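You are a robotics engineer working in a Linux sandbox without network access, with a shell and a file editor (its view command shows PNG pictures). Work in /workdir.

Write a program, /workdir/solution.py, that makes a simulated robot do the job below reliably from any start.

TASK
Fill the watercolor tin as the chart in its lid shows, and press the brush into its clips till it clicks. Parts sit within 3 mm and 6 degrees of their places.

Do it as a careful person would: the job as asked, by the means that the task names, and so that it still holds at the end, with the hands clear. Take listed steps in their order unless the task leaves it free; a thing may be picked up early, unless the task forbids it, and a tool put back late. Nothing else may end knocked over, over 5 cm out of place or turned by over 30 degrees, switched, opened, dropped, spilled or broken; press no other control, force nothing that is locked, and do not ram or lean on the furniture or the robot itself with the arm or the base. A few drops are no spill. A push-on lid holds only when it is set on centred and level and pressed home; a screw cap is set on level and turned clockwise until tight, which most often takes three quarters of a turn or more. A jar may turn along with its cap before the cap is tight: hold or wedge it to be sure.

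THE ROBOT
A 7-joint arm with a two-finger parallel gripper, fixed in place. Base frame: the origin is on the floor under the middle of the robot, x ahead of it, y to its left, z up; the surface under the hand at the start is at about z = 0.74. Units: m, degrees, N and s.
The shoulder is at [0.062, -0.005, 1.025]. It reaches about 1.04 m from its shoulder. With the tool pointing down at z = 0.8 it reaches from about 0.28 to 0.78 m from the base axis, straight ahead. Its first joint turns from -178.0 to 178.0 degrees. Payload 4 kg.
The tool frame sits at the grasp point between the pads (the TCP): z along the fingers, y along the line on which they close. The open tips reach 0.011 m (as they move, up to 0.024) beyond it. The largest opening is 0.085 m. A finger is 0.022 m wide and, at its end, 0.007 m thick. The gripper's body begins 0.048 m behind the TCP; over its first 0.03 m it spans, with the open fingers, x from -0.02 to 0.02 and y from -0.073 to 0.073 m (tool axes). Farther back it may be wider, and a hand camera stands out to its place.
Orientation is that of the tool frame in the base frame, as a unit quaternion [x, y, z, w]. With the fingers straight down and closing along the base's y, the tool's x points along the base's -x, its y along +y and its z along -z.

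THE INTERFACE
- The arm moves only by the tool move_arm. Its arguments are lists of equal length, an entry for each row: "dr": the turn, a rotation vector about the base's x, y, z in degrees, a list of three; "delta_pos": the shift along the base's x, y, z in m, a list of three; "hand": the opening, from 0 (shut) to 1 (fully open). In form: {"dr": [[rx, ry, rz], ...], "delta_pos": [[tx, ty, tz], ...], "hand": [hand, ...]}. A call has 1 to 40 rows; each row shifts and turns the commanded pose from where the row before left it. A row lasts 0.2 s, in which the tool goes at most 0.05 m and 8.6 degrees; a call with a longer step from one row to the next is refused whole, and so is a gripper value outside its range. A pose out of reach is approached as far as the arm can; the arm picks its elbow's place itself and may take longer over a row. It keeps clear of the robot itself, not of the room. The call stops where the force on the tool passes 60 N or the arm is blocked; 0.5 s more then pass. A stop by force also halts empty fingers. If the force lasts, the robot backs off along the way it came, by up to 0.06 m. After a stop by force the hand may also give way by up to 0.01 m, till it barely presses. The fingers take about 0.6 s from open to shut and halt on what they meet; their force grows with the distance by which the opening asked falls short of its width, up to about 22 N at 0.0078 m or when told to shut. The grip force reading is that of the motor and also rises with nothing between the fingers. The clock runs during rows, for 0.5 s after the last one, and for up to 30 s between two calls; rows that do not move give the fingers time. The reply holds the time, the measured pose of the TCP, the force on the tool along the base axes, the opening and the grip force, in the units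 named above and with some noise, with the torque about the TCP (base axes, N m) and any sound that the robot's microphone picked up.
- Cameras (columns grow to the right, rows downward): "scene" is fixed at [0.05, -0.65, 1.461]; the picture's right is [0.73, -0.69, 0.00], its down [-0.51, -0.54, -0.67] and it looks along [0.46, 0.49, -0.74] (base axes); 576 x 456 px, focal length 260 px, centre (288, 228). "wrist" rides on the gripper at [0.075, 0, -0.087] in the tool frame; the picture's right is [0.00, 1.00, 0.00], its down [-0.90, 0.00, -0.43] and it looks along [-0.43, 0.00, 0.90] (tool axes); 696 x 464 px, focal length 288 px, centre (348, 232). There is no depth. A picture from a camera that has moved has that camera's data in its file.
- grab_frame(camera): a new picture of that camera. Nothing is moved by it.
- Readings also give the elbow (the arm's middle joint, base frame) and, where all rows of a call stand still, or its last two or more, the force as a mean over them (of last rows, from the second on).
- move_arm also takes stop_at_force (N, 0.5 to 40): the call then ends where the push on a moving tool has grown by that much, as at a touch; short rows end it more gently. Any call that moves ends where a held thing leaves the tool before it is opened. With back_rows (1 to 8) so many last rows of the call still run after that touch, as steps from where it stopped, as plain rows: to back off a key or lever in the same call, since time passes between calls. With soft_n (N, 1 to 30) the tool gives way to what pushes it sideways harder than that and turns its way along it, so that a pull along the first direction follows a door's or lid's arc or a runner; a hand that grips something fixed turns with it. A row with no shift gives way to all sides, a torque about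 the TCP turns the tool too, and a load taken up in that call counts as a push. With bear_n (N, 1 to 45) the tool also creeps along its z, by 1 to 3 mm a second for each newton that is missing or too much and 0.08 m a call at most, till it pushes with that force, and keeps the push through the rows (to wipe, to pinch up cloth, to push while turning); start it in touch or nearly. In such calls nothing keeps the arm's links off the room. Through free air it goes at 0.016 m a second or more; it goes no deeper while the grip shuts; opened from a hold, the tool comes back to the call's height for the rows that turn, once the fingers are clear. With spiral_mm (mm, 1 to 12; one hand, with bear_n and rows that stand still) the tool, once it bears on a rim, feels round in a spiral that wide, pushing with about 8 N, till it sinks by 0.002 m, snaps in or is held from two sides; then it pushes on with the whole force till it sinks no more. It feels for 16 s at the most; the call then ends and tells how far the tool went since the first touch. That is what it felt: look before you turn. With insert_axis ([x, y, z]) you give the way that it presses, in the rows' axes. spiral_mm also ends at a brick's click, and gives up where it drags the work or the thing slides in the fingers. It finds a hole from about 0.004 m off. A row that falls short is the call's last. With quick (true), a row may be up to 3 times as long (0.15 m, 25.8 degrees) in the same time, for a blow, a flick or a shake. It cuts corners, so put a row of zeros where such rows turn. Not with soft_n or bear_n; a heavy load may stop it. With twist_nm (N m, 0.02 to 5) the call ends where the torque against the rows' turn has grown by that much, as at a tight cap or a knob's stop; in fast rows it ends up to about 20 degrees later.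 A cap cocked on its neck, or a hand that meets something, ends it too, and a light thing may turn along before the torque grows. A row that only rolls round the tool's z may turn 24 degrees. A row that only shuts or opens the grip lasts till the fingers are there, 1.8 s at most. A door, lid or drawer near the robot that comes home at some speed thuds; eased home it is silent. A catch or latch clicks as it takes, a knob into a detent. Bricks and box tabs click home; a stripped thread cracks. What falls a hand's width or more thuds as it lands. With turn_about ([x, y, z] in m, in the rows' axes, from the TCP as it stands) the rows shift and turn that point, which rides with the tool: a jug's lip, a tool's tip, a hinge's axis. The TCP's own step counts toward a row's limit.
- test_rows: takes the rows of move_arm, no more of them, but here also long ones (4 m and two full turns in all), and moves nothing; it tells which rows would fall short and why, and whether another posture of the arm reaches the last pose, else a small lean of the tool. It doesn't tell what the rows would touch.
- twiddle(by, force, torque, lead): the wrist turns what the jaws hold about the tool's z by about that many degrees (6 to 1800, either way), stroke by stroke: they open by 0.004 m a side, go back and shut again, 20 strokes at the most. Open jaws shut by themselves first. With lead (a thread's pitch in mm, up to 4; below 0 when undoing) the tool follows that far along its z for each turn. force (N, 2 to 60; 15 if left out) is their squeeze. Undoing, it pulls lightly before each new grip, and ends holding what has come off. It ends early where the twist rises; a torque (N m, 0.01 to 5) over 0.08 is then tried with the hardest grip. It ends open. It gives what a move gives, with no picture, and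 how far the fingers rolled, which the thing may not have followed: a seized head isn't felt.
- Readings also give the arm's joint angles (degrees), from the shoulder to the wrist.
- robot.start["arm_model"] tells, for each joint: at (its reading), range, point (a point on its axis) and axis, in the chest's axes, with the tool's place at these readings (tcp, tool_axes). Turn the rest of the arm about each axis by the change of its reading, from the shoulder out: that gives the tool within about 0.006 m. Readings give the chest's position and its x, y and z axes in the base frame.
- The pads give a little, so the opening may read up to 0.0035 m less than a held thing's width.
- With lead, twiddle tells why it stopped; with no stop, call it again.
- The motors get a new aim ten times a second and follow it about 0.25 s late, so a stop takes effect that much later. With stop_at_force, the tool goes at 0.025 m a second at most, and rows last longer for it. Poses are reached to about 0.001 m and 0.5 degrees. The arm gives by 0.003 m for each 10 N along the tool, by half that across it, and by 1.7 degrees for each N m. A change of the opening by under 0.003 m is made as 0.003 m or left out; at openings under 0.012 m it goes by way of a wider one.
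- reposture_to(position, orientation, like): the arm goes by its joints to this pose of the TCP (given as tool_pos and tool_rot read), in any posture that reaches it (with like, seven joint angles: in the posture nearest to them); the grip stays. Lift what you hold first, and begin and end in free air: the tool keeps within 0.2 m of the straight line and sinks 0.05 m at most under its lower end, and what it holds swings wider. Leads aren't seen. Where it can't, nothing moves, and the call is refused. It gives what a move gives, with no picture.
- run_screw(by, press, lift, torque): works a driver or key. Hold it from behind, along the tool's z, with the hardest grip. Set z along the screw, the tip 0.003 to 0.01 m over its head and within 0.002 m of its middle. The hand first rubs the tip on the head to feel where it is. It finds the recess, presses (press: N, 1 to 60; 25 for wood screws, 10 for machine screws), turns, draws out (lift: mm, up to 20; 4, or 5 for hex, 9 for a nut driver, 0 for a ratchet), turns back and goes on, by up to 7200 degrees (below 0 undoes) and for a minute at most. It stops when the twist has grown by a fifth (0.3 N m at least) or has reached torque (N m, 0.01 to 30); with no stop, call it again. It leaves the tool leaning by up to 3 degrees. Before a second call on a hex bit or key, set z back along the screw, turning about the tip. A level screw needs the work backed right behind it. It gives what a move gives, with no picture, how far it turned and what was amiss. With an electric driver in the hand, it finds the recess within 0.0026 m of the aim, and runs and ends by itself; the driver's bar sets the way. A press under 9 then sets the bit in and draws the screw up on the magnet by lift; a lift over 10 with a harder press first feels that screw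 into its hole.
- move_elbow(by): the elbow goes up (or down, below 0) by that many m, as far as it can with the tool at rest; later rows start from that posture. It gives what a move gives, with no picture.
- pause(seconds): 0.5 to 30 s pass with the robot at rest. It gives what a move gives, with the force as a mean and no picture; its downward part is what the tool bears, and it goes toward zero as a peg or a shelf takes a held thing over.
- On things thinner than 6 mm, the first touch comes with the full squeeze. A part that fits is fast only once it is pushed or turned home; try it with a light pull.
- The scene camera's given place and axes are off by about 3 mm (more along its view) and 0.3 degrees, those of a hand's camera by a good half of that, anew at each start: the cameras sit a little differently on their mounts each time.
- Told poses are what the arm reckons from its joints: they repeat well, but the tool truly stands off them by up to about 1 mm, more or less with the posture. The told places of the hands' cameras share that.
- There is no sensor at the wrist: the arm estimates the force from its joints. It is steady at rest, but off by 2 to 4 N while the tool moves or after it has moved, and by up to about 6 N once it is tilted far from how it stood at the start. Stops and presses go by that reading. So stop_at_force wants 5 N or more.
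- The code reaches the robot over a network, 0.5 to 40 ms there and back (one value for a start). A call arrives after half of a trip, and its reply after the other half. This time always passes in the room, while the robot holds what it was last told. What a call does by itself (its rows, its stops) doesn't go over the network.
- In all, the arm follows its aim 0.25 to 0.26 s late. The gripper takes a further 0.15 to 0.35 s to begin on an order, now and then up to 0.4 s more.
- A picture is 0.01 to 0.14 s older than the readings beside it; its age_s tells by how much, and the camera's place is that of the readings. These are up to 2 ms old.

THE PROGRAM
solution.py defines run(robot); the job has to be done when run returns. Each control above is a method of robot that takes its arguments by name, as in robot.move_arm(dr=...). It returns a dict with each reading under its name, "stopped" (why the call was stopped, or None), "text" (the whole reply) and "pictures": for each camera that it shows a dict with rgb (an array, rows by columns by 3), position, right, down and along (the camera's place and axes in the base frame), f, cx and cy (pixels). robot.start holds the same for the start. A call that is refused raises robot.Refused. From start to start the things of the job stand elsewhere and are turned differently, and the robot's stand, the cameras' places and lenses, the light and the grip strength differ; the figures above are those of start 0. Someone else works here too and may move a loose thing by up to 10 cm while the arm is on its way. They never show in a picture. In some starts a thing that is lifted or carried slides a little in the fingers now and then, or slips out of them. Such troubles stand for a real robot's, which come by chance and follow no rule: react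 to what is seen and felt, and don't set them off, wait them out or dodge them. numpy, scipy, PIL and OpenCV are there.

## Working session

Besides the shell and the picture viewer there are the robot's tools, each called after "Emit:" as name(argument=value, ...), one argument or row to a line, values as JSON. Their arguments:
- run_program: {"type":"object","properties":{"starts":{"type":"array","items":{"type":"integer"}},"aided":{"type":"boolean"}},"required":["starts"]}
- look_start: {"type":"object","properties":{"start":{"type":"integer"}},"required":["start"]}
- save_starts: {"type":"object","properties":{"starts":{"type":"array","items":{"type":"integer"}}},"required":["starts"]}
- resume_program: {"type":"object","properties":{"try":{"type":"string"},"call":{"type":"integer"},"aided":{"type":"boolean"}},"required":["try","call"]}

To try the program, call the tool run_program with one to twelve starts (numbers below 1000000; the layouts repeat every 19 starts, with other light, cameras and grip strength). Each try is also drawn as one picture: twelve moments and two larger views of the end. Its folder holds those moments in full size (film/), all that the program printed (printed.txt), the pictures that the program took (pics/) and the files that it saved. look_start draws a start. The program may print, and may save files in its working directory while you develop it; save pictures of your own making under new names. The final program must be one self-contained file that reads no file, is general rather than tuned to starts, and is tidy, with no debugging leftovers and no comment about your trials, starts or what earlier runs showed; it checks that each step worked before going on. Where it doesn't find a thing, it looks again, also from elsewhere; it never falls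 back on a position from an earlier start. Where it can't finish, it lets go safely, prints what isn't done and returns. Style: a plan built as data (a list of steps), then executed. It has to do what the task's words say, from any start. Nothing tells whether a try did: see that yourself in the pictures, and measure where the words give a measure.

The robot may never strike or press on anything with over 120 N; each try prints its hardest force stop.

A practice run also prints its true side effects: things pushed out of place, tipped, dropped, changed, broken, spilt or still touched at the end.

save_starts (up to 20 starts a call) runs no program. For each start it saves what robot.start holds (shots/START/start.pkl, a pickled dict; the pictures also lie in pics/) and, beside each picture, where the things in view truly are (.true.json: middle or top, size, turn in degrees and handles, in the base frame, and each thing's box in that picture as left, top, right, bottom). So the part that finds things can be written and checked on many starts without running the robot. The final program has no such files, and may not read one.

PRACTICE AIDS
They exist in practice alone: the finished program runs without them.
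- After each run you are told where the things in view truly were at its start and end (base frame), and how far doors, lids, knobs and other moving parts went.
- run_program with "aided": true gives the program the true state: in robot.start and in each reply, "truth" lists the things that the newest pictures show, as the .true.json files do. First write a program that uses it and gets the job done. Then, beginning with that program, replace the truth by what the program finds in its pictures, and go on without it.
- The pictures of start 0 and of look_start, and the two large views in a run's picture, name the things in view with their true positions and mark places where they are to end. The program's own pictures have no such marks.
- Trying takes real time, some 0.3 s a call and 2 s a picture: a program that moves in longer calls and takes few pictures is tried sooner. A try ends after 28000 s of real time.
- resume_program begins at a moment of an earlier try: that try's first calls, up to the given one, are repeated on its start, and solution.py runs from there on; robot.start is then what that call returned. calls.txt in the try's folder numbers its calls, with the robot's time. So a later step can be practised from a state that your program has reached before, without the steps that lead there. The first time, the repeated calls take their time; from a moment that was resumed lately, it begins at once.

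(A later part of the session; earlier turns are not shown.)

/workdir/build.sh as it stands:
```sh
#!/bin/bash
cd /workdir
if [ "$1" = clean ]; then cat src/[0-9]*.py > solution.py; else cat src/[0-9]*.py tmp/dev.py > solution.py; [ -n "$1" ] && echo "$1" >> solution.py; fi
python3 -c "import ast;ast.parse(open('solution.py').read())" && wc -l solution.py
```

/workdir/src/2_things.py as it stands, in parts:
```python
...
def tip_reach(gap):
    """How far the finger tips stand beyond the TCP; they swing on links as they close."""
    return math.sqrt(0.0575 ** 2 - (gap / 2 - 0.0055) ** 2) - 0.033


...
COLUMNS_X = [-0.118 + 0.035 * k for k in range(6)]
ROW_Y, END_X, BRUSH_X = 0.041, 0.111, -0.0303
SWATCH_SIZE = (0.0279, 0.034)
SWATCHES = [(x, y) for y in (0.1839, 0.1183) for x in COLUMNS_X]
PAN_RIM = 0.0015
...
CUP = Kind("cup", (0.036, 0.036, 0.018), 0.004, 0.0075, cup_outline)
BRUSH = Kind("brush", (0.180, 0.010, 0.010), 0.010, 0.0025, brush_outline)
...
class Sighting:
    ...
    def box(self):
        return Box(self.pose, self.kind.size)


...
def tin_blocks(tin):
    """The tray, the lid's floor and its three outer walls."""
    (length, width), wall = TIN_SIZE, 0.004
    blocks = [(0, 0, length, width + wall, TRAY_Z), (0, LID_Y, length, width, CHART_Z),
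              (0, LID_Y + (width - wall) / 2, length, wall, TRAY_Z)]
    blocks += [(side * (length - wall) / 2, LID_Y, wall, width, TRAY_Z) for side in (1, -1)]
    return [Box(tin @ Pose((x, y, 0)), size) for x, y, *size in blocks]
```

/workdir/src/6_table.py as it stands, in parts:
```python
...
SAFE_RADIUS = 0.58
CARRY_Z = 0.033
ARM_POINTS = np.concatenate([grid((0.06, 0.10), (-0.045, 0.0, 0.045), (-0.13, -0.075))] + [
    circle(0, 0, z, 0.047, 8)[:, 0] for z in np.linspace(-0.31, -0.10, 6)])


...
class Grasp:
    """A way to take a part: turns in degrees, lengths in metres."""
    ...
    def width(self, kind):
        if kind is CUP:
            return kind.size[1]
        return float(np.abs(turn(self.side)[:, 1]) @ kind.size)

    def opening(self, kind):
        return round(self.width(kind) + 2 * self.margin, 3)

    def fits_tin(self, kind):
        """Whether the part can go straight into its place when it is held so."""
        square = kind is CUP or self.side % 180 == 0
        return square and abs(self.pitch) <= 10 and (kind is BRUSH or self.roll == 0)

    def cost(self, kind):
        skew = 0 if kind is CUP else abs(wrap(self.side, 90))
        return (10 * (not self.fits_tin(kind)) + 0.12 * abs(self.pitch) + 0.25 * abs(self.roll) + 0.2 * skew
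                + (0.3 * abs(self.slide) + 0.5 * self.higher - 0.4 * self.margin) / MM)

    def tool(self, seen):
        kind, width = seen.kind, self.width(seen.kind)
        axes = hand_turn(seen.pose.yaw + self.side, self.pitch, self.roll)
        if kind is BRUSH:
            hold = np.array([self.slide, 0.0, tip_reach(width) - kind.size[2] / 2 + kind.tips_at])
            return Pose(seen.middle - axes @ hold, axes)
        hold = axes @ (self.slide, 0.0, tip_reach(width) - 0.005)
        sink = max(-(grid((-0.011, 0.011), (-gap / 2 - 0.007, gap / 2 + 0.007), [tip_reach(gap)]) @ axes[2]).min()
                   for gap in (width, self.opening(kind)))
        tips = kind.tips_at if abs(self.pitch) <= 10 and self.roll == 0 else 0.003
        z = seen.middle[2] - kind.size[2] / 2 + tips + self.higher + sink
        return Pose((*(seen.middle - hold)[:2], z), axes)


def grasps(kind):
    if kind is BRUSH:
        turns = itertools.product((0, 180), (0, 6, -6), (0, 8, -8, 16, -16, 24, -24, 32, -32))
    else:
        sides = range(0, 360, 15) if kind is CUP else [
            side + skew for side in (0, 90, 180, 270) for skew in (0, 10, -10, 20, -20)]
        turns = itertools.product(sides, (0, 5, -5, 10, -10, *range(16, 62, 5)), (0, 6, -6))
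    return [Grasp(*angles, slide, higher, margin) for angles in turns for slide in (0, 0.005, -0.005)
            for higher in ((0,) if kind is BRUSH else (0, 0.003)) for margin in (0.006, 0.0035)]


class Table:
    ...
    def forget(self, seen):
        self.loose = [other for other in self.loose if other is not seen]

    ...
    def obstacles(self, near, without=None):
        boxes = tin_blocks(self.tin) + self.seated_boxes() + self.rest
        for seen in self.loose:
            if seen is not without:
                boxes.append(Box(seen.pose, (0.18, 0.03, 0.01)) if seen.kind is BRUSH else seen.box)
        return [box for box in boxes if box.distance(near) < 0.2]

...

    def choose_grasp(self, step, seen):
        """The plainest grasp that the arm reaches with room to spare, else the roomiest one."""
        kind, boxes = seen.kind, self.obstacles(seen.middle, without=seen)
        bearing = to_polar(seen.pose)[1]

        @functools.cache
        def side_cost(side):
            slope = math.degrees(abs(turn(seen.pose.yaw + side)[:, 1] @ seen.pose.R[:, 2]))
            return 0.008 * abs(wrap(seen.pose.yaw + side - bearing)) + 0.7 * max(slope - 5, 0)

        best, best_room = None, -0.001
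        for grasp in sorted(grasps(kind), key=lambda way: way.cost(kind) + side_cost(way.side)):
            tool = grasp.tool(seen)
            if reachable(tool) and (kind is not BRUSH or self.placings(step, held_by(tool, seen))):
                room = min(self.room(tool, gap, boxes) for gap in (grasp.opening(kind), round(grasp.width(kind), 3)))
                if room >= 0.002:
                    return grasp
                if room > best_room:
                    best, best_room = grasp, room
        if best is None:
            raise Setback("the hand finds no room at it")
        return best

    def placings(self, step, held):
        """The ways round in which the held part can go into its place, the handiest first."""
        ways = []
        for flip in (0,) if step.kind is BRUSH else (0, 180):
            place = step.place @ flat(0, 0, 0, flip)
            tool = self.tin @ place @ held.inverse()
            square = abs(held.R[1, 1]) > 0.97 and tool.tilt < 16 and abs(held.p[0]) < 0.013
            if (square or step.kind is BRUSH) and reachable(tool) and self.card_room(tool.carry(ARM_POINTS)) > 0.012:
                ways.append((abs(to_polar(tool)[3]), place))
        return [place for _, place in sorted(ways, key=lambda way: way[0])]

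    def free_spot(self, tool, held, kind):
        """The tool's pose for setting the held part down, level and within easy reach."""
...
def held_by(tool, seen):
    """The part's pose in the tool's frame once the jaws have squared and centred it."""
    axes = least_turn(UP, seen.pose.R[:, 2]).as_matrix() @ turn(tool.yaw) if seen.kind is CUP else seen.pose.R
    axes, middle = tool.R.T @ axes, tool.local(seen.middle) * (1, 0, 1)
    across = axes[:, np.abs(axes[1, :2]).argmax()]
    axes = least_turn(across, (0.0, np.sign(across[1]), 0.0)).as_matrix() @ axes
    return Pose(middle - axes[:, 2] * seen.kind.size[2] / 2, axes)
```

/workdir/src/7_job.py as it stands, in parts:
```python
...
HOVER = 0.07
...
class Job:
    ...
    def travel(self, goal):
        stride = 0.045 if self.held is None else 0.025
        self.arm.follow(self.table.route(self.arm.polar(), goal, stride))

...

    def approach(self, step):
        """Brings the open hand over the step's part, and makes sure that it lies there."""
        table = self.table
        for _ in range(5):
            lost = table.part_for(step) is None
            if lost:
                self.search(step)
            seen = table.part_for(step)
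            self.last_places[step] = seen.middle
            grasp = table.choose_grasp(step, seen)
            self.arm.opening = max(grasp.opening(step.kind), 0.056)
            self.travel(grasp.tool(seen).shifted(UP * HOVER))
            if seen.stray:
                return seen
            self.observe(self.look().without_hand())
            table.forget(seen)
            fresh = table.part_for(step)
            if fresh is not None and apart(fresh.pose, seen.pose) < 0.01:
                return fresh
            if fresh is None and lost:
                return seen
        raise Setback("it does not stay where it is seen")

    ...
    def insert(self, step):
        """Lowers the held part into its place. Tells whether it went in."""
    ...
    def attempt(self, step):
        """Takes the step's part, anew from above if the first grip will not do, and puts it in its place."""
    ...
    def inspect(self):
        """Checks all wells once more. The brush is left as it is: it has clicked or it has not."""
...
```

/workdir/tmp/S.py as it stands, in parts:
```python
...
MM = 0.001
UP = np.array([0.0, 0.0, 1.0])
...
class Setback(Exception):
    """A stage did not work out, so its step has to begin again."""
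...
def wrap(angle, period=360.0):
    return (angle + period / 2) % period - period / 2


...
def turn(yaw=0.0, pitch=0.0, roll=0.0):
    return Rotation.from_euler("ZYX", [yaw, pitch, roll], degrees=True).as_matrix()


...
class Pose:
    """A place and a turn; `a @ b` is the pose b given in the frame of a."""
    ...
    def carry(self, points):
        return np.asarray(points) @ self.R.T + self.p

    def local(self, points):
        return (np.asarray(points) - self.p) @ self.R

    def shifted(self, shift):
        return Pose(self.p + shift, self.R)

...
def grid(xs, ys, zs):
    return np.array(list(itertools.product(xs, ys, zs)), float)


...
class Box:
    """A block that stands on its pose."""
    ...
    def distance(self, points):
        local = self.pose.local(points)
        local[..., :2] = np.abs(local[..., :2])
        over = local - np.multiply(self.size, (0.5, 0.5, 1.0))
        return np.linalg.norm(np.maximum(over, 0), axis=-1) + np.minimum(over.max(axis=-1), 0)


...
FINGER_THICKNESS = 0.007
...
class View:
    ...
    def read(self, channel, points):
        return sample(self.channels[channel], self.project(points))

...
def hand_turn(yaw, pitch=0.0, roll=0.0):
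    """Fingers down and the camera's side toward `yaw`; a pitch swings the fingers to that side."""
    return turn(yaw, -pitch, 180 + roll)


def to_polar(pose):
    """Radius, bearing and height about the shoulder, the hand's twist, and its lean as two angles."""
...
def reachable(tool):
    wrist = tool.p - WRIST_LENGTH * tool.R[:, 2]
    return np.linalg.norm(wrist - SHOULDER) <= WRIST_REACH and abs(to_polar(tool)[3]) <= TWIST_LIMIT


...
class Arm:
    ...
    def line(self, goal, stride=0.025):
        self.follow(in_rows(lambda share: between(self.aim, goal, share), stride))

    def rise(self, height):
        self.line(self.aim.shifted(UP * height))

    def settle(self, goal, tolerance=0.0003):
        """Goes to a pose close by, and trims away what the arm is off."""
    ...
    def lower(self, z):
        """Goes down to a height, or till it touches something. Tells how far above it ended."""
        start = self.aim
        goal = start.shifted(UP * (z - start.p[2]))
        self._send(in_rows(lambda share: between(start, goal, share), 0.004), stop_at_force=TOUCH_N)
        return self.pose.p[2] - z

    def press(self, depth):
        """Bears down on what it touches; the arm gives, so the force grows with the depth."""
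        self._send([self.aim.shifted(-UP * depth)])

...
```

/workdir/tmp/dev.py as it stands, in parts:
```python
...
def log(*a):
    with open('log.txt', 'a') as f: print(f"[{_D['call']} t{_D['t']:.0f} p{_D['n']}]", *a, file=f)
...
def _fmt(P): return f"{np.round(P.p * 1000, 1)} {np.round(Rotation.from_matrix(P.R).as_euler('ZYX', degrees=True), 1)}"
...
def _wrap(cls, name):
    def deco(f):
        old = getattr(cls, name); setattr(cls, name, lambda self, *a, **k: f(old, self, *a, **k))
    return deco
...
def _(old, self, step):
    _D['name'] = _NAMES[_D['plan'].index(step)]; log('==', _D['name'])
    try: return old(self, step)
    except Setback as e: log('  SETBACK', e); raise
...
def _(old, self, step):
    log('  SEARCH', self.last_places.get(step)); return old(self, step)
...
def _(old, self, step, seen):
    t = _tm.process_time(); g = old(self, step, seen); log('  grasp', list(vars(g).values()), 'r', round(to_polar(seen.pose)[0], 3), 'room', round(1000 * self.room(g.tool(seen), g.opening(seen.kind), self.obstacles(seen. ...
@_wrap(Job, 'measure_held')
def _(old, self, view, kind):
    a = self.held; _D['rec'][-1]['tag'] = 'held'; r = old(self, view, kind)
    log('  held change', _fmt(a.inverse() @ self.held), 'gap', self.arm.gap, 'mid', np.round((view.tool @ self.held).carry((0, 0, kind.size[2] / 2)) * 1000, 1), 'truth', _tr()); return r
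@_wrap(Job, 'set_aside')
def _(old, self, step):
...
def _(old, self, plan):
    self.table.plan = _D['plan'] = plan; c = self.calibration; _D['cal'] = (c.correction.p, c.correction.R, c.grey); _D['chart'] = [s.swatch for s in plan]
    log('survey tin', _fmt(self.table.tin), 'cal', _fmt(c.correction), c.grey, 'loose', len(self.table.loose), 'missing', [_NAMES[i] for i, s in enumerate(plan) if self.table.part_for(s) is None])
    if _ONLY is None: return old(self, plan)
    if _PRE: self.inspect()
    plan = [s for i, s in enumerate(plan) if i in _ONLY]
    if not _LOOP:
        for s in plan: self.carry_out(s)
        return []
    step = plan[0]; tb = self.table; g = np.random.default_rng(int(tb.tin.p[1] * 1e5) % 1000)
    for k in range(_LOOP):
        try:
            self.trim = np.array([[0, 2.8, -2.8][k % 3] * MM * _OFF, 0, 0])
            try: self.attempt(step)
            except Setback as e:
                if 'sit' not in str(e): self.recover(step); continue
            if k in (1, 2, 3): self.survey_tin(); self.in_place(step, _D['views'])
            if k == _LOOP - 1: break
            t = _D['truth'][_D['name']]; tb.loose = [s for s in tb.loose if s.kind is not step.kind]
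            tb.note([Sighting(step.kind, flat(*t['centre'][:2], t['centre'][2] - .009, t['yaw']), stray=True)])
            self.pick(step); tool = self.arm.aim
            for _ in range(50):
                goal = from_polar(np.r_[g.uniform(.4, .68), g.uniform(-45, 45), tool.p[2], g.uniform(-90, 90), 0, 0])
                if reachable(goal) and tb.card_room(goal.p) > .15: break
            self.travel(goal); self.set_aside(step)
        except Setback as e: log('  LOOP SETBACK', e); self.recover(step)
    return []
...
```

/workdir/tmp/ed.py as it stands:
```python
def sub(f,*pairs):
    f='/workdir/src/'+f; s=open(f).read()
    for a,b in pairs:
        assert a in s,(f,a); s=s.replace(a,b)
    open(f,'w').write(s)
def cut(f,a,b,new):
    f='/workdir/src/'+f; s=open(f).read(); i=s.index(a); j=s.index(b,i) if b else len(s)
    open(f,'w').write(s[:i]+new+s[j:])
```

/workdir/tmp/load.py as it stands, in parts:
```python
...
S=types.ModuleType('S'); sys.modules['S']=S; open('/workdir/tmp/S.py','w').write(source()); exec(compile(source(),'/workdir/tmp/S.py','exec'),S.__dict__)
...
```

View /workdir/tmp/o.png

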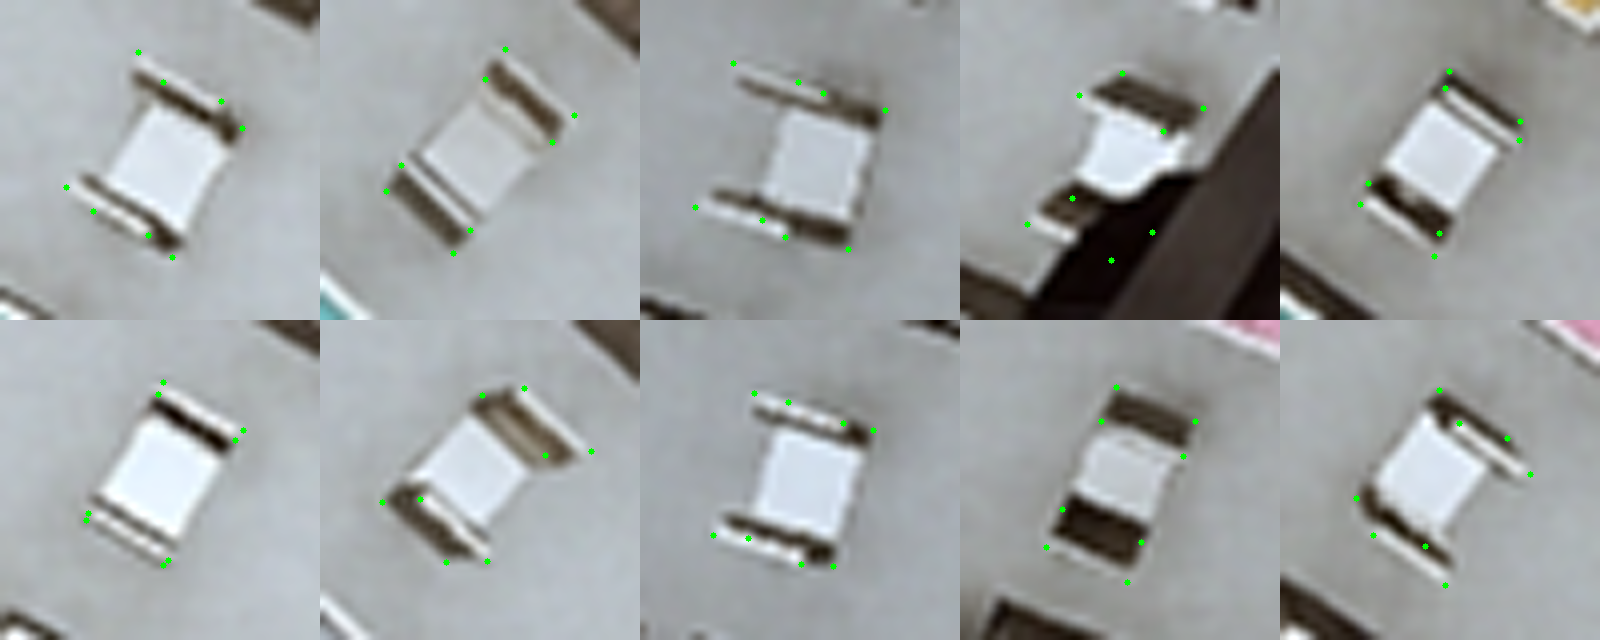

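```bash
cd /workdir; cp -r src tmp/src_v15; cd tmp; cat ed.py; cat > e1.py <<'E'
from ed import *
sub('2_things.py',
 ("ROW_Y, END_X, BRUSH_X = 0.041, 0.111, -0.0303\n", "ROW_Y, END_X, BRUSH_X = 0.041, 0.111, -0.0303\nCLIPS_X, CLIP_SIZE = (-0.0753, 0.0147), (0.010, 0.016, 0.0208)\n"),
 ('"""The tray, the lid\'s floor and its three outer walls."""', '"""The tray with its clips, the lid\'s floor and its three outer walls."""'),
 ("    return [Box(tin @ Pose((x, y, 0)), size) for x, y, *size in blocks]", "    blocks += [(x, 0, *CLIP_SIZE) for x in CLIPS_X]\n    return [Box(tin @ Pose((x, y, 0)), size) for x, y, *size in blocks]"))
sub('6_table.py',
 ("CARRY_Z = 0.033\n", "CARRY_Z = 0.033\n# In mm: how far a part that leaves no room for the fingers may be dragged along and across itself.\nDRAGS = [(0, 12), (0, -12)] + [(sign * length, 0) for length in (25, 50, 75, 100) for sign in (-1, 1)]\n"),
 ("        square = kind is CUP or self.side % 180 == 0\n        return square and abs(self.pitch) <= 10 and (kind is BRUSH or self.roll == 0)",
  "        square = kind is CUP or self.side % 180 == 0\n        return square and abs(self.pitch) <= 10 and abs(self.slide) < 0.01 and (kind is BRUSH or self.roll == 0)"),
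 ("""        turns = itertools.product((0, 180), (0, 6, -6), (0, 8, -8, 16, -16, 24, -24, 32, -32))
""","""        turns = itertools.product((0, 180), (0, 6, -6), (0, 8, -8, 16, -16, 24, -24, 32, -32))
        slides, heights = (0, 0.005, -0.005, 0.025, -0.025, 0.05, -0.05), (0,)
"""),
 ("""(0, 6, -6))
    return [Grasp(*angles, slide, higher, margin) for angles in turns for slide in (0, 0.005, -0.005)
            for higher in ((0,) if kind is BRUSH else (0, 0.003)) for margin in (0.006, 0.0035)]""",
  """(0, 6, -6))
        slides, heights = (0, 0.005, -0.005), (0, 0.003)
    return [Grasp(*angles, *rest) for angles, *rest in itertools.product(turns, slides, heights, (0.006, 0.0035))]"""),
 ('with room to spare, else the roomiest one."""', 'with room to spare, else the roomiest one, else None."""'),
 ("""        if best is None:
            raise Setback("the hand finds no room at it")
        return best
""", '''        return best

    def choose_drag(self, step, seen):
        """The shortest shift of a part that meets nothing and leaves room for a grasp, else None."""
        boxes = self.obstacles(seen.middle, without=seen)
        waist = seen.pose.carry(grid(np.linspace(-0.5, 0.5, 31), (-0.5, 0.5), [0.5]) * seen.kind.size)
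        for along, across in DRAGS:
            shift = turn(seen.pose.yaw) @ (along * MM, across * MM, 0.0)
            room = [min([box.distance(waist + share * shift).min() for box in boxes] + [0.0])
                    for share in np.linspace(0, 1, 12)]
            if min(room) > room[0] - 0.002 and self.choose_grasp(step, replace(seen, pose=seen.pose.shifted(shift))):
                return shift
        return None
'''))
sub('7_job.py',
 ("    def approach(self, step):", '''    def drag(self, seen, shift):
        """Shifts a part under the shut finger tips."""
        arm = self.arm
        top = seen.middle + UP * (seen.kind.size[2] / 2 + tip_reach(0.0))
        tool = min((Pose(top, hand_turn(seen.pose.yaw + side)) for side in (90, -90)),
                   key=lambda pose: abs(to_polar(pose)[3]))
        if reachable(tool) and reachable(tool.shifted(shift)):
            arm.opening = 0.0
            self.travel(tool.shifted(UP * HOVER))
            arm.settle(tool.shifted(UP * 0.01), 0.0006)
            arm.lower(top[2] - 0.004)
            arm.line(arm.aim.shifted(shift), 0.005)
            arm.rise(HOVER)

    def grasp_for(self, step, seen):
        """How to take a part. One that leaves no room for the fingers is dragged clear for the next attempt."""
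        grasp = self.table.choose_grasp(step, seen)
        if grasp is None:
            self.table.forget(seen)
            shift = self.table.choose_drag(step, seen)
            if shift is not None:
                self.drag(seen, shift)
            raise Setback("the hand finds no room at it")
        return grasp

    def approach(self, step):'''),
 ("            grasp = table.choose_grasp(step, seen)\n            self.arm.opening", "            grasp = self.grasp_for(step, seen)\n            self.arm.opening"),
 ("        grasp = table.choose_grasp(step, seen)\n        table.forget(seen)", "        grasp = self.grasp_for(step, seen)\n        table.forget(seen)"))
E
python3 e1.py
python3 - <<'E'
import re
s=open('/workdir/tmp/dev.py').read()
s=s.replace("t = _tm.process_time(); g = old(self, step, seen); log('  grasp'","t = _tm.process_time(); g = old(self, step, seen)\n    if g is None: log('  no grasp', np.round(seen.middle * 1000, 1), 'cpu', round(_tm.process_time() - t, 1)); return g\n    log('  grasp'")
s=s.replace("@_wrap(Job, 'set_aside')","@_wrap(Job, 'drag')\ndef _(old, self, seen, shift):\n    log('  DRAG', np.round(shift * 1000), 'in tin', np.round(self.table.tin.local(seen.middle) * 1000, 1)); return old(self, seen, shift)\n@_wrap(Job, 'set_aside')")
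open('/workdir/tmp/dev.py','w').write(s)
E
cd ..; ./build.sh '_ONLY=[14];_PRE=1;_DROP=0;ATTEMPTS=6'; tail -3 runs/028_start56/calls.txt | cut -c1-200; grep -n "" runs/028_start56/calls.txt | sed -n '565,575p' | cut -c1-160
```

```text
def sub(f,*pairs):
    f='/workdir/src/'+f; s=open(f).read()
    for a,b in pairs:
        assert a in s,(f,a); s=s.replace(a,b)
    open(f,'w').write(s)
def cut(f,a,b,new):
    f='/workdir/src/'+f; s=open(f).read(); i=s.index(a); j=s.index(b,i) if b else len(s)
    open(f,'w').write(s[:i]+new+s[j:])
1646 solution.py
605 807.9 s move_arm
606 809.1 s move_arm
607 810.0 s move_arm
565:565 760.9 s move_arm
566:566 762.0 s move_arm
567:567 763.1 s move_arm
568:568 763.8 s move_arm
569:569 764.9 s move_arm
570:570 765.8 s move_arm
571:571 766.9 s move_arm
572:572 769.0 s move_arm
573:573 769.0 s grab_frame
574:574 770.3 s move_arm
575:575 770.3 s grab_frame
```

Emit:
resume_program(
  try="028_start56",
  call=585,
  aided=true,
)

```text
start 56: the program ran to its end; ended at 1056 s after 168 calls; force stops 0; side effects: none; picture: runs/029_start56/film.png
truly, at the start (base frame, m): watercolor tin middle [0.561, 0.089, 0.75], turned -110.0 degrees; teal watercolor pan middle [0.353, 0.305, 0.747], turned 119.0 degrees; red watercolor pan middle [0.686, 0.341, 0.747], turned 30.0 degrees; black watercolor pan middle [0.537, 0.447, 0.747], turned -163.0 degrees; yellow watercolor pan middle [0.597, 0.364, 0.747], turned 53.0 degrees; pink watercolor pan middle [0.543, 0.311, 0.747], turned 83.0 degrees; brown watercolor pan middle [0.485, 0.29, 0.747], turned 36.0 degrees; green watercolor pan middle [0.536, -0.116, 0.747], turned -91.0 degrees; white watercolor pan middle [0.581, -0.182, 0.747], turned -20.0 degrees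; purple watercolor pan middle [0.842, -0.187, 0.747], turned -107.0 degrees; orange watercolor pan middle [0.411, -0.118, 0.747], turned 174.0 degrees; grey watercolor pan middle [0.585, -0.496, 0.747], turned -122.0 degrees; blue watercolor pan middle [0.784, -0.185, 0.747], turned 16.0 degrees; small mixing cup middle [0.582, -0.281, 0.749], turned 161.0 degrees; yellow lifting sponge middle [0.554, 0.529, 0.749], turned -35.0 degrees; watercolor brush middle [0.688, -0.215, 0.754], turned -62.0 degrees
truly, at the end (base frame, m): watercolor tin middle [0.56, 0.09, 0.75], turned -110.0 degrees; teal watercolor pan middle [0.549, 0.182, 0.753], turned 70.0 degrees; red watercolor pan middle [0.603, 0.088, 0.753], turned 70.0 degrees; black watercolor pan middle [0.501, 0.05, 0.753], turned -110.0 degrees; yellow watercolor pan middle [0.627, 0.154, 0.753], turned 70.0 degrees; pink watercolor pan middle [0.591, 0.055, 0.753], turned 70.0 degrees; brown watercolor pan middle [0.525, 0.116, 0.753], turned 70.0 degrees; green watercolor pan middle [0.537, 0.149, 0.753], turned 70.0 degrees; white watercolor pan middle [0.638, 0.187, 0.753], turned 70.0 degrees; purple watercolor pan middle [0.579, 0.022, 0.753], turned -110.0 degrees; orange watercolor pan middle [0.615, 0.121, 0.753], turned -110.0 degrees; grey watercolor pan middle [0.513, 0.083, 0.753], turned 70.0 degrees; blue watercolor pan middle [0.561, 0.215, 0.753], turned 70.0 degrees; small mixing cup middle [0.561, -0.029, 0.754], turned -98.0 degrees; yellow lifting sponge middle [0.484, -0.001, 0.754], turned 70.0 degrees; watercolor brush middle [0.549, 0.112, 0.756], turned -110.0 degrees
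```

```bash
cd /workdir; cut -c1-230 runs/029_start56/log.txt | grep -v in_place | head -120; cat runs/029_start56/printed.txt
```

```text
[28 t816 p13] survey tin [560.3  88.6 740. ] [-109.6    0.     0. ] cal [-1.3 -0.8 -1.7] [-0.1 -0.1 -0.1] [145. 133. 120.] loose 0 missing ['white watercolor pan', 'yellow watercolor pan', 'orange watercolor pan', 'red watercolor 
[40 t840 p19]   survey_tin [560.5  89.4 740. ] [-109.7    0.     0. ] 6
[40 t840 p19] == watercolor brush
[40 t840 p19]   SEARCH None
[52 t852 p25]   survey_tin [560.4  89.2 740. ] [-109.7    0.     0. ] 6
[52 t852 p25]   STRAY ok (array([553.2, 110.2, 757.5]), -110, 2, 0.94, True) truth ([0.554, 0.11, 0.756], -110.0, 105) cpu 8
[52 t852 p25]   grasp [180, -6, 16, 0.05, 0, 0.006] r 0.504 room 2.1 cpu 1.2
[53 t864 p25]   seen [553.2 110.2 757.5] -109.7 q 0.94 truth ([0.554, 0.11, 0.756], -110.0, 105) mis False
[53 t864 p25]   grasp [180, -6, 16, 0.05, 0, 0.006] r 0.504 room 2.1 cpu 1.2
[56 t869 p25]   lower 0.7 drift [ 0.7 -0.5] F 2.7
[58 t872 p25]   SETBACK it is not between the fingers
[60 t875 p25] == watercolor brush
[60 t875 p25]   SEARCH [0.55322261 0.11024089 0.75747217]
[72 t886 p31]   survey_tin [560.5  89.3 740. ] [-109.7    0.     0. ] 6
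[72 t886 p31]   STRAY ok (array([549.8, 111.7, 757.7]), -110, 0, 0.93, True) truth ([0.55, 0.111, 0.756], -110.0, 77) cpu 9
[72 t886 p31]   grasp [180, -6, 24, 0.05, 0, 0.0035] r 0.502 room 1.0 cpu 1.3
[73 t898 p31]   seen [549.8 111.7 757.7] -109.6 q 0.93 truth ([0.55, 0.111, 0.756], -110.0, 77) mis False
[73 t898 p31]   grasp [180, -6, 24, 0.05, 0, 0.0035] r 0.502 room 1.0 cpu 1.3
[78 t906 p31]   lower -0.0 drift [-0.2 -0.3] F -0.6
[80 t908 p31]   SETBACK it is not between the fingers
[82 t912 p31] == watercolor brush
[82 t912 p31]   SEARCH [0.54978475 0.11169615 0.75771777]
[94 t923 p37]   survey_tin [560.2  89.3 740. ] [-109.8    0.     0. ] 6
[94 t923 p37]   STRAY ok (array([549.6, 111.8, 757.5]), -110, 2, 0.93, True) truth ([0.55, 0.112, 0.756], -110.0, 75) cpu 9
[94 t923 p37]   grasp [180, -6, 24, 0.05, 0, 0.0035] r 0.501 room 0.8 cpu 1.3
[95 t936 p37]   seen [549.6 111.8 757.5] -109.7 q 0.93 truth ([0.55, 0.112, 0.756], -110.0, 75) mis False
[95 t936 p37]   grasp [180, -6, 24, 0.05, 0, 0.0035] r 0.501 room 0.8 cpu 1.3
[101 t944 p37]   lower 0.2 drift [ 0.2 -0.2] F 0.4
[103 t947 p37]   SETBACK it is not between the fingers
[105 t950 p37] == watercolor brush
[105 t950 p37]   SEARCH [0.54958403 0.11176921 0.75752843]
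[117 t963 p43]   survey_tin [560.1  89.4 740. ] [-109.8    0.     0. ] 6
[117 t963 p43]   STRAY ok (array([549.6, 112. , 757.5]), -110, 3, 0.92, True) truth ([0.55, 0.112, 0.756], -110.0, 75) cpu 8
[117 t963 p43]   grasp [180, -6, 24, 0.05, 0, 0.0035] r 0.501 room 0.8 cpu 1.3
[118 t975 p43]   seen [549.6 112.  757.5] -109.7 q 0.92 truth ([0.55, 0.112, 0.756], -110.0, 75) mis False
[118 t975 p43]   grasp [180, -6, 24, 0.05, 0, 0.0035] r 0.501 room 0.8 cpu 1.3
[121 t981 p43]   lower 0.3 drift [-0.2 -0.1] F -1.0
[123 t983 p43]   SETBACK it is not between the fingers
[125 t986 p43] == watercolor brush
[125 t986 p43]   SEARCH [0.54964164 0.11199556 0.75749074]
[137 t998 p49]   survey_tin [560.   89.6 740. ] [-109.8    0.     0. ] 6
[137 t998 p49]   STRAY ok (array([550.1, 112.1, 757.9]), -110, 3, 0.9, True) truth ([0.55, 0.112, 0.756], -110.0, 45) cpu 9
[137 t998 p49]   grasp [180, -6, 24, 0.05, 0, 0.0035] r 0.502 room 1.2 cpu 1.2
[138 t1010 p49]   seen [550.1 112.1 757.9] -109.8 q 0.9 truth ([0.55, 0.112, 0.756], -110.0, 45) mis False
[138 t1010 p49]   grasp [180, -6, 24, 0.05, 0, 0.0035] r 0.502 room 1.2 cpu 1.2
[142 t1017 p49]   lower -0.2 drift [ 0.2 -0.2] F 1.2
[144 t1019 p49]   SETBACK it is not between the fingers
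[146 t1022 p49] == watercolor brush
[146 t1022 p49]   SEARCH [0.55007814 0.11206414 0.75786601]
[158 t1032 p55]   survey_tin [559.5  89.7 740. ] [-109.9    0.     0. ] 6
[158 t1032 p55]   STRAY ok (array([548.9, 112.1, 757.8]), -110, 3, 0.95, True) truth ([0.549, 0.112, 0.756], -110.0, 110) cpu 8
[158 t1032 p55]   grasp [180, -6, 24, 0.05, 0, 0.0035] r 0.501 room 1.1 cpu 1.2
[159 t1044 p55]   seen [548.9 112.1 757.8] -109.8 q 0.95 truth ([0.549, 0.112, 0.756], -110.0, 110) mis False
[159 t1044 p55]   grasp [180, -6, 24, 0.05, 0, 0.0035] r 0.501 room 1.1 cpu 1.2
[164 t1052 p55]   lower -0.4 drift [-0.4  0.4] F 2.2
[166 t1054 p55]   SETBACK it is not between the fingers
[168 t1056 p55] END cpu 82 tin q [0.8    0.8405 0.97  ]
```

```bash
cd /workdir/tmp; cat > e1.py <<'E'
from ed import *
sub('6_table.py',
 ("""            hold = np.array([self.slide, 0.0, tip_reach(width) - kind.size[2] / 2 + kind.tips_at])
            return Pose(seen.middle - axes @ hold, axes)
""","""            depth = tip_reach(width) - kind.size[2] / 2 + kind.tips_at
            return Pose(seen.middle + self.slide * seen.pose.R[:, 0] - depth * axes[:, 2], axes)
"""))
E
python3 e1.py; cd ..; ./build.sh '_ONLY=[14];_PRE=1;_DROP=0;ATTEMPTS=4'
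```

```text
1646 solution.py
```

Emit:
resume_program(
  try="028_start56",
  call=585,
  aided=true,
)

```text
start 56: the program ran to its end; ended at 992 s after 125 calls; force stops 0; side effects: none; picture: runs/030_start56/film.png
truly, at the start (base frame, m): watercolor tin middle [0.561, 0.089, 0.75], turned -110.0 degrees; teal watercolor pan middle [0.353, 0.305, 0.747], turned 119.0 degrees; red watercolor pan middle [0.686, 0.341, 0.747], turned 30.0 degrees; black watercolor pan middle [0.537, 0.447, 0.747], turned -163.0 degrees; yellow watercolor pan middle [0.597, 0.364, 0.747], turned 53.0 degrees; pink watercolor pan middle [0.543, 0.311, 0.747], turned 83.0 degrees; brown watercolor pan middle [0.485, 0.29, 0.747], turned 36.0 degrees; green watercolor pan middle [0.536, -0.116, 0.747], turned -91.0 degrees; white watercolor pan middle [0.581, -0.182, 0.747], turned -20.0 degrees; purple watercolor pan middle [0.842, -0.187, 0.747], turned -107.0 degrees; orange watercolor pan middle [0.411, -0.118, 0.747], turned 174.0 degrees; grey watercolor pan middle [0.585, -0.496, 0.747], turned -122.0 degrees; blue watercolor pan middle [0.784, -0.185, 0.747], turned 16.0 degrees; small mixing cup middle [0.582, -0.281, 0.749], turned 161.0 degrees; yellow lifting sponge middle [0.554, 0.529, 0.749], turned -35.0 degrees; watercolor brush middle [0.688, -0.215, 0.754], turned -62.0 degrees
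truly, at the end (base frame, m): watercolor tin middle [0.561, 0.089, 0.75], turned -110.0 degrees; teal watercolor pan middle [0.55, 0.182, 0.753], turned 70.0 degrees; red watercolor pan middle [0.604, 0.088, 0.753], turned 71.0 degrees; black watercolor pan middle [0.503, 0.049, 0.753], turned -110.0 degrees; yellow watercolor pan middle [0.628, 0.154, 0.753], turned 71.0 degrees; pink watercolor pan middle [0.592, 0.055, 0.753], turned 70.0 degrees; brown watercolor pan middle [0.526, 0.116, 0.753], turned 70.0 degrees; green watercolor pan middle [0.538, 0.148, 0.753], turned 70.0 degrees; white watercolor pan middle [0.639, 0.187, 0.753], turned 70.0 degrees; purple watercolor pan middle [0.58, 0.021, 0.753], turned -110.0 degrees; orange watercolor pan middle [0.616, 0.121, 0.753], turned -110.0 degrees; grey watercolor pan middle [0.514, 0.082, 0.753], turned 71.0 degrees; blue watercolor pan middle [0.561, 0.214, 0.753], turned 70.0 degrees; small mixing cup middle [0.562, -0.029, 0.754], turned -97.0 degrees; yellow lifting sponge middle [0.485, -0.002, 0.754], turned 70.0 degrees; watercolor brush middle [0.554, 0.11, 0.756], turned -110.0 degrees
```

```bash
cd /workdir; cut -c1-230 runs/030_start56/log.txt | grep -v in_place | head -120; cat runs/030_start56/printed.txt
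```

```text
[28 t814 p13] survey tin [560.3  88.6 740. ] [-109.6    0.     0. ] cal [-1.3 -0.8 -1.7] [-0.1 -0.1 -0.1] [139. 128. 115.] loose 0 missing ['white watercolor pan', 'yellow watercolor pan', 'orange watercolor pan', 'red watercolor 
[40 t839 p19]   survey_tin [560.5  89.3 740. ] [-109.7    0.     0. ] 6
[40 t839 p19] == watercolor brush
[40 t839 p19]   SEARCH None
[52 t852 p25]   survey_tin [560.5  89.2 740. ] [-109.7    0.     0. ] 6
[52 t852 p25]   STRAY ok (array([553.2, 110.2, 757.5]), -110, 1, 0.94, True) truth ([0.554, 0.11, 0.756], -110.0, 105) cpu 10
[52 t852 p25]   no grasp [553.2 110.2 757.5] cpu 1.3
[52 t852 p25]   no grasp [561.7 133.7 757.5] cpu 1.3
[52 t852 p25]   no grasp [544.8  86.7 757.5] cpu 1.3
[52 t852 p25]   no grasp [570.1 157.3 757.5] cpu 1.2
[52 t852 p25]   grasp [180, 6, -8, 0.05, 0, 0.0035] r 0.479 room -0.3 cpu 1.3
[52 t852 p25]   DRAG [-17. -47.   0.] in tin [-17.3 -13.9  17.5]
[58 t874 p25]   lower 1.4 drift [-0.3 -0.1] F 3.3
[60 t878 p25]   SETBACK the hand finds no room at it
[62 t881 p25] == watercolor brush
[62 t881 p25]   SEARCH [0.55323626 0.11018776 0.75750548]
[74 t890 p31]   survey_tin [560.6  89.3 740. ] [-109.7    0.     0. ] 6
[74 t890 p31]   STRAY ok (array([553.3, 109.6, 757.5]), -110, 2, 0.94, True) truth ([0.554, 0.109, 0.756], -110.0, 105) cpu 8
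[74 t890 p31]   no grasp [553.3 109.6 757.5] cpu 1.2
[74 t890 p31]   no grasp [561.7 133.2 757.5] cpu 1.1
[74 t890 p31]   no grasp [544.8  86.1 757.5] cpu 1.2
[74 t890 p31]   no grasp [570.2 156.7 757.5] cpu 1.1
[74 t890 p31]   grasp [0, -6, 8, 0.05, 0, 0.0035] r 0.479 room -0.8 cpu 1.2
[74 t890 p31]   DRAG [-17. -47.   0.] in tin [-16.7 -13.7  17.5]
[77 t908 p31]   lower 1.2 drift [0.7 0.3] F 2.5
[79 t912 p31]   SETBACK the hand finds no room at it
[81 t914 p31] == watercolor brush
[81 t914 p31]   SEARCH [0.55328156 0.10964424 0.75750371]
[93 t924 p37]   survey_tin [560.5  89.2 740. ] [-109.7    0.     0. ] 6
[93 t924 p37]   STRAY ok (array([553. , 108.9, 757.5]), -110, 1, 0.92, True) truth ([0.553, 0.109, 0.756], -110.0, 105) cpu 8
[93 t924 p37]   no grasp [553.  108.9 757.5] cpu 1.2
[93 t924 p37]   no grasp [561.5 132.4 757.5] cpu 1.2
[93 t924 p37]   no grasp [544.6  85.3 757.5] cpu 1.1
[93 t924 p37]   no grasp [569.9 156.  757.5] cpu 1.1
[93 t924 p37]   no grasp [536.2  61.8 757.5] cpu 1.2
[93 t924 p37]   grasp [180, 6, 0, -0.05, 0, 0.0035] r 0.548 room -0.7 cpu 1.1
[93 t924 p37]   DRAG [25. 71.  0.] in tin [-16.  -13.7  17.5]
[100 t947 p37]     STOP row 4: F None [1.2, -4.5, 1.2] [0.5529, 0.1095, 0.7839]
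[100 t947 p37]   lower 1.2 drift [-0.1  0.6] F 1.2
[102 t952 p37]   SETBACK the hand finds no room at it
[104 t955 p37] == watercolor brush
[104 t955 p37]   SEARCH [0.55303745 0.10887933 0.75745671]
[116 t965 p43]   survey_tin [560.5  89.3 740. ] [-109.7    0.     0. ] 6
[116 t965 p43]   STRAY ok (array([553. , 109. , 757.4]), -110, 1, 0.93, True) truth ([0.553, 0.109, 0.756], -110.0, 105) cpu 8
[116 t965 p43]   no grasp [553.  109.  757.4] cpu 1.2
[116 t965 p43]   no grasp [561.5 132.5 757.4] cpu 1.1
[116 t965 p43]   no grasp [544.6  85.5 757.4] cpu 1.1
[116 t965 p43]   no grasp [569.9 156.1 757.4] cpu 1.1
[116 t965 p43]   no grasp [536.1  61.9 757.4] cpu 1.2
[116 t965 p43]   grasp [180, 6, 0, -0.05, 0, 0.0035] r 0.548 room -0.6 cpu 1.1
[116 t965 p43]   DRAG [25. 71.  0.] in tin [-16.1 -13.6  17.4]
[121 t984 p43]   lower 1.5 drift [ 0.4 -0.1] F 1.5
[123 t990 p43]   SETBACK the hand finds no room at it
[125 t992 p43] END cpu 76 tin q [0.79   0.8235 0.97  ]
```

```bash
cd /workdir/tmp; cat > e1.py <<'E'
from ed import *
cut('6_table.py', "    def choose_grasp(self", "    def placings(", '''    def best_grasp(self, step, seen):
        """The plainest grasp that the arm reaches with room to spare, else the roomiest one; and its room."""
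        kind, boxes = seen.kind, self.obstacles(seen.middle, without=seen)
        bearing = to_polar(seen.pose)[1]

        @functools.cache
        def side_cost(side):
            slope = math.degrees(abs(turn(seen.pose.yaw + side)[:, 1] @ seen.pose.R[:, 2]))
            return 0.008 * abs(wrap(seen.pose.yaw + side - bearing)) + 0.7 * max(slope - 5, 0)

        best, best_room = None, -math.inf
        for grasp in sorted(grasps(kind), key=lambda way: way.cost(kind) + side_cost(way.side)):
            tool = grasp.tool(seen)
            if reachable(tool) and (kind is not BRUSH or self.placings(step, held_by(tool, seen))):
                room = min(self.room(tool, gap, boxes) for gap in (grasp.opening(kind), round(grasp.width(kind), 3)))
                if room > best_room:
                    best, best_room = grasp, room
                if room >= 0.002:
                    break
        return best, best_room

    def choose_grasp(self, step, seen):
        grasp, room = self.best_grasp(step, seen)
        if room < -0.001:
            self.forget(seen)
            raise Setback("the hand finds no room at it")
        return grasp

    def choose_drag(self, step, seen):
        """A shift of the brush that meets nothing and leaves room for a grasp, and the tool's pose to begin it."""
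        boxes = self.obstacles(seen.middle)
        flanks = seen.pose.carry(grid(np.linspace(-0.5, 0.5, 31), (-0.5, 0.5), [0.5]) * seen.kind.size)
        tip = (0.0, (DRAG_GAP + FINGER_THICKNESS) / 2, tip_reach(DRAG_GAP))
        for along, across in DRAGS:
            shift = turn(seen.pose.yaw) @ (along * MM, across * MM, 0.0)
            room = [min([box.distance(flanks + share * shift).min() for box in boxes] + [0.0])
                    for share in np.linspace(0, 1, 12)]
            moved = replace(seen, pose=seen.pose.shifted(shift))
            if min(room) > room[0] - 0.002 and self.best_grasp(step, moved)[1] > 0.001:
                heading, top = math.degrees(math.atan2(shift[1], shift[0])), seen.middle + UP * seen.kind.size[2] / 2
                for side, hand in itertools.product((0, 180), (1, -1)):
                    axes = hand_turn(heading + side, 0, 8 * hand)
                    tool = Pose(top - axes @ np.multiply(tip, (1, hand, 1)), axes)
                    if all(reachable(end) and self.room(end, DRAG_GAP, []) > 0 for end in (tool, tool.shifted(shift))):
                        return shift, tool
        return None

''')
sub('6_table.py',
 ("# In mm: how far a part that leaves no room for the fingers may be dragged along and across itself.\nDRAGS = [(0, 12), (0, -12)] + [(sign * length, 0) for length in (25, 50, 75, 100) for sign in (-1, 1)]\n",
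  "# In mm: how far a fallen brush may be dragged along and across itself to make room for the fingers.\nDRAGS = [(sign * length, 0) for length in (25, 50, 75, 100) for sign in (-1, 1)] + [(0, 20), (0, -20)]\nDRAG_GAP = 0.05\n"))
cut('7_job.py', "    def drag(self", "    def approach(", '''    def make_room(self, step, seen):
        """Drags a fallen brush clear under one finger tip if the fingers do not fit beside it."""
        arm, table = self.arm, self.table
        if table.best_grasp(step, seen)[1] > 0.001:
            return
        table.forget(seen)
        drag = table.choose_drag(step, seen)
        if drag is not None:
            shift, tool = drag
            arm.opening = DRAG_GAP
            self.travel(tool.shifted(UP * HOVER))
            arm.settle(tool.shifted(UP * 0.01), 0.0006)
            arm.lower(tool.p[2] - 0.005)
            arm.press(0.001)
            arm.line(arm.aim.shifted(shift), 0.005)
            arm.rise(HOVER)
            raise Setback("it lay too close to other things")

''')
sub('7_job.py',
 ("            grasp = self.grasp_for(step, seen)\n", "            if step.kind is BRUSH and table.rest:\n                self.make_room(step, seen)\n            grasp = table.choose_grasp(step, seen)\n"),
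 ("self.grasp_for(", "table.choose_grasp("))
E
python3 e1.py
python3 - <<'E'
import re
s=open('/workdir/tmp/dev.py').read()
s=s.replace("@_wrap(Job, 'drag')\ndef _(old, self, seen, shift):\n    log('  DRAG', np.round(shift * 1000), 'in tin', np.round(self.table.tin.local(seen.middle) * 1000, 1)); return old(self, seen, shift)\n",
"@_wrap(Table, 'choose_drag')\ndef _(old, self, step, seen):\n    r = old(self, step, seen); log('  DRAG', r and (np.round(r[0] @ self.tin.R * 1000), _fmt(r[1])), 'in tin', np.round(self.tin.local(seen.middle) * 1000, 1)); return r\n")
s=s.replace("    if _PRE: self.inspect()\n","    if _PRE: self.inspect()\n    if _PRE > 1: self.table.rest = [Box(Pose((0, 0, 0)), (.1, .1, .1))]\n")
open('/workdir/tmp/dev.py','w').write(s)
E
python3 - <<'E'
import sys; sys.path.insert(0,'/workdir/tmp')
from load import *
for hand in (1,-1):
    a=S.hand_turn(0,0,8*hand); print(hand,(a@(0,0.028*hand,0.02))[2],(a@(0,-0.028*hand,0.02))[2])
E
cd ..; ./build.sh '_ONLY=[14];_PRE=2;_DROP=0;ATTEMPTS=4'
```

```text
1 -0.02370220820171324 -0.01590851454794957
-1 -0.023702208201713235 -0.015908514547949577
1657 solution.py
```

Emit:
resume_program(
  try="028_start56",
  call=585,
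  aided=true,
)

```text
start 56: the program ran to its end; ended at 1007 s after 123 calls; force stops 0; side effects: none; picture: runs/031_start56/film.png
truly, at the start (base frame, m): watercolor tin middle [0.561, 0.089, 0.75], turned -110.0 degrees; teal watercolor pan middle [0.353, 0.305, 0.747], turned 119.0 degrees; red watercolor pan middle [0.686, 0.341, 0.747], turned 30.0 degrees; black watercolor pan middle [0.537, 0.447, 0.747], turned -163.0 degrees; yellow watercolor pan middle [0.597, 0.364, 0.747], turned 53.0 degrees; pink watercolor pan middle [0.543, 0.311, 0.747], turned 83.0 degrees; brown watercolor pan middle [0.485, 0.29, 0.747], turned 36.0 degrees; green watercolor pan middle [0.536, -0.116, 0.747], turned -91.0 degrees; white watercolor pan middle [0.581, -0.182, 0.747], turned -20.0 degrees; purple watercolor pan middle [0.842, -0.187, 0.747], turned -107.0 degrees; orange watercolor pan middle [0.411, -0.118, 0.747], turned 174.0 degrees; grey watercolor pan middle [0.585, -0.496, 0.747], turned -122.0 degrees; blue watercolor pan middle [0.784, -0.185, 0.747], turned 16.0 degrees; small mixing cup middle [0.582, -0.281, 0.749], turned 161.0 degrees; yellow lifting sponge middle [0.554, 0.529, 0.749], turned -35.0 degrees; watercolor brush middle [0.688, -0.215, 0.754], turned -62.0 degrees
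truly, at the end (base frame, m): watercolor tin middle [0.561, 0.089, 0.75], turned -110.0 degrees; teal watercolor pan middle [0.55, 0.182, 0.753], turned 70.0 degrees; red watercolor pan middle [0.604, 0.088, 0.753], turned 71.0 degrees; black watercolor pan middle [0.503, 0.049, 0.753], turned -110.0 degrees; yellow watercolor pan middle [0.628, 0.154, 0.753], turned 71.0 degrees; pink watercolor pan middle [0.593, 0.055, 0.753], turned 70.0 degrees; brown watercolor pan middle [0.526, 0.116, 0.753], turned 70.0 degrees; green watercolor pan middle [0.538, 0.148, 0.753], turned 70.0 degrees; white watercolor pan middle [0.639, 0.187, 0.753], turned 70.0 degrees; purple watercolor pan middle [0.58, 0.022, 0.753], turned -110.0 degrees; orange watercolor pan middle [0.616, 0.121, 0.753], turned -110.0 degrees; grey watercolor pan middle [0.514, 0.082, 0.753], turned 70.0 degrees; blue watercolor pan middle [0.562, 0.215, 0.753], turned 71.0 degrees; small mixing cup middle [0.562, -0.029, 0.754], turned -97.0 degrees; yellow lifting sponge middle [0.485, -0.002, 0.754], turned 70.0 degrees; watercolor brush middle [0.558, 0.132, 0.756], turned -110.0 degrees
```

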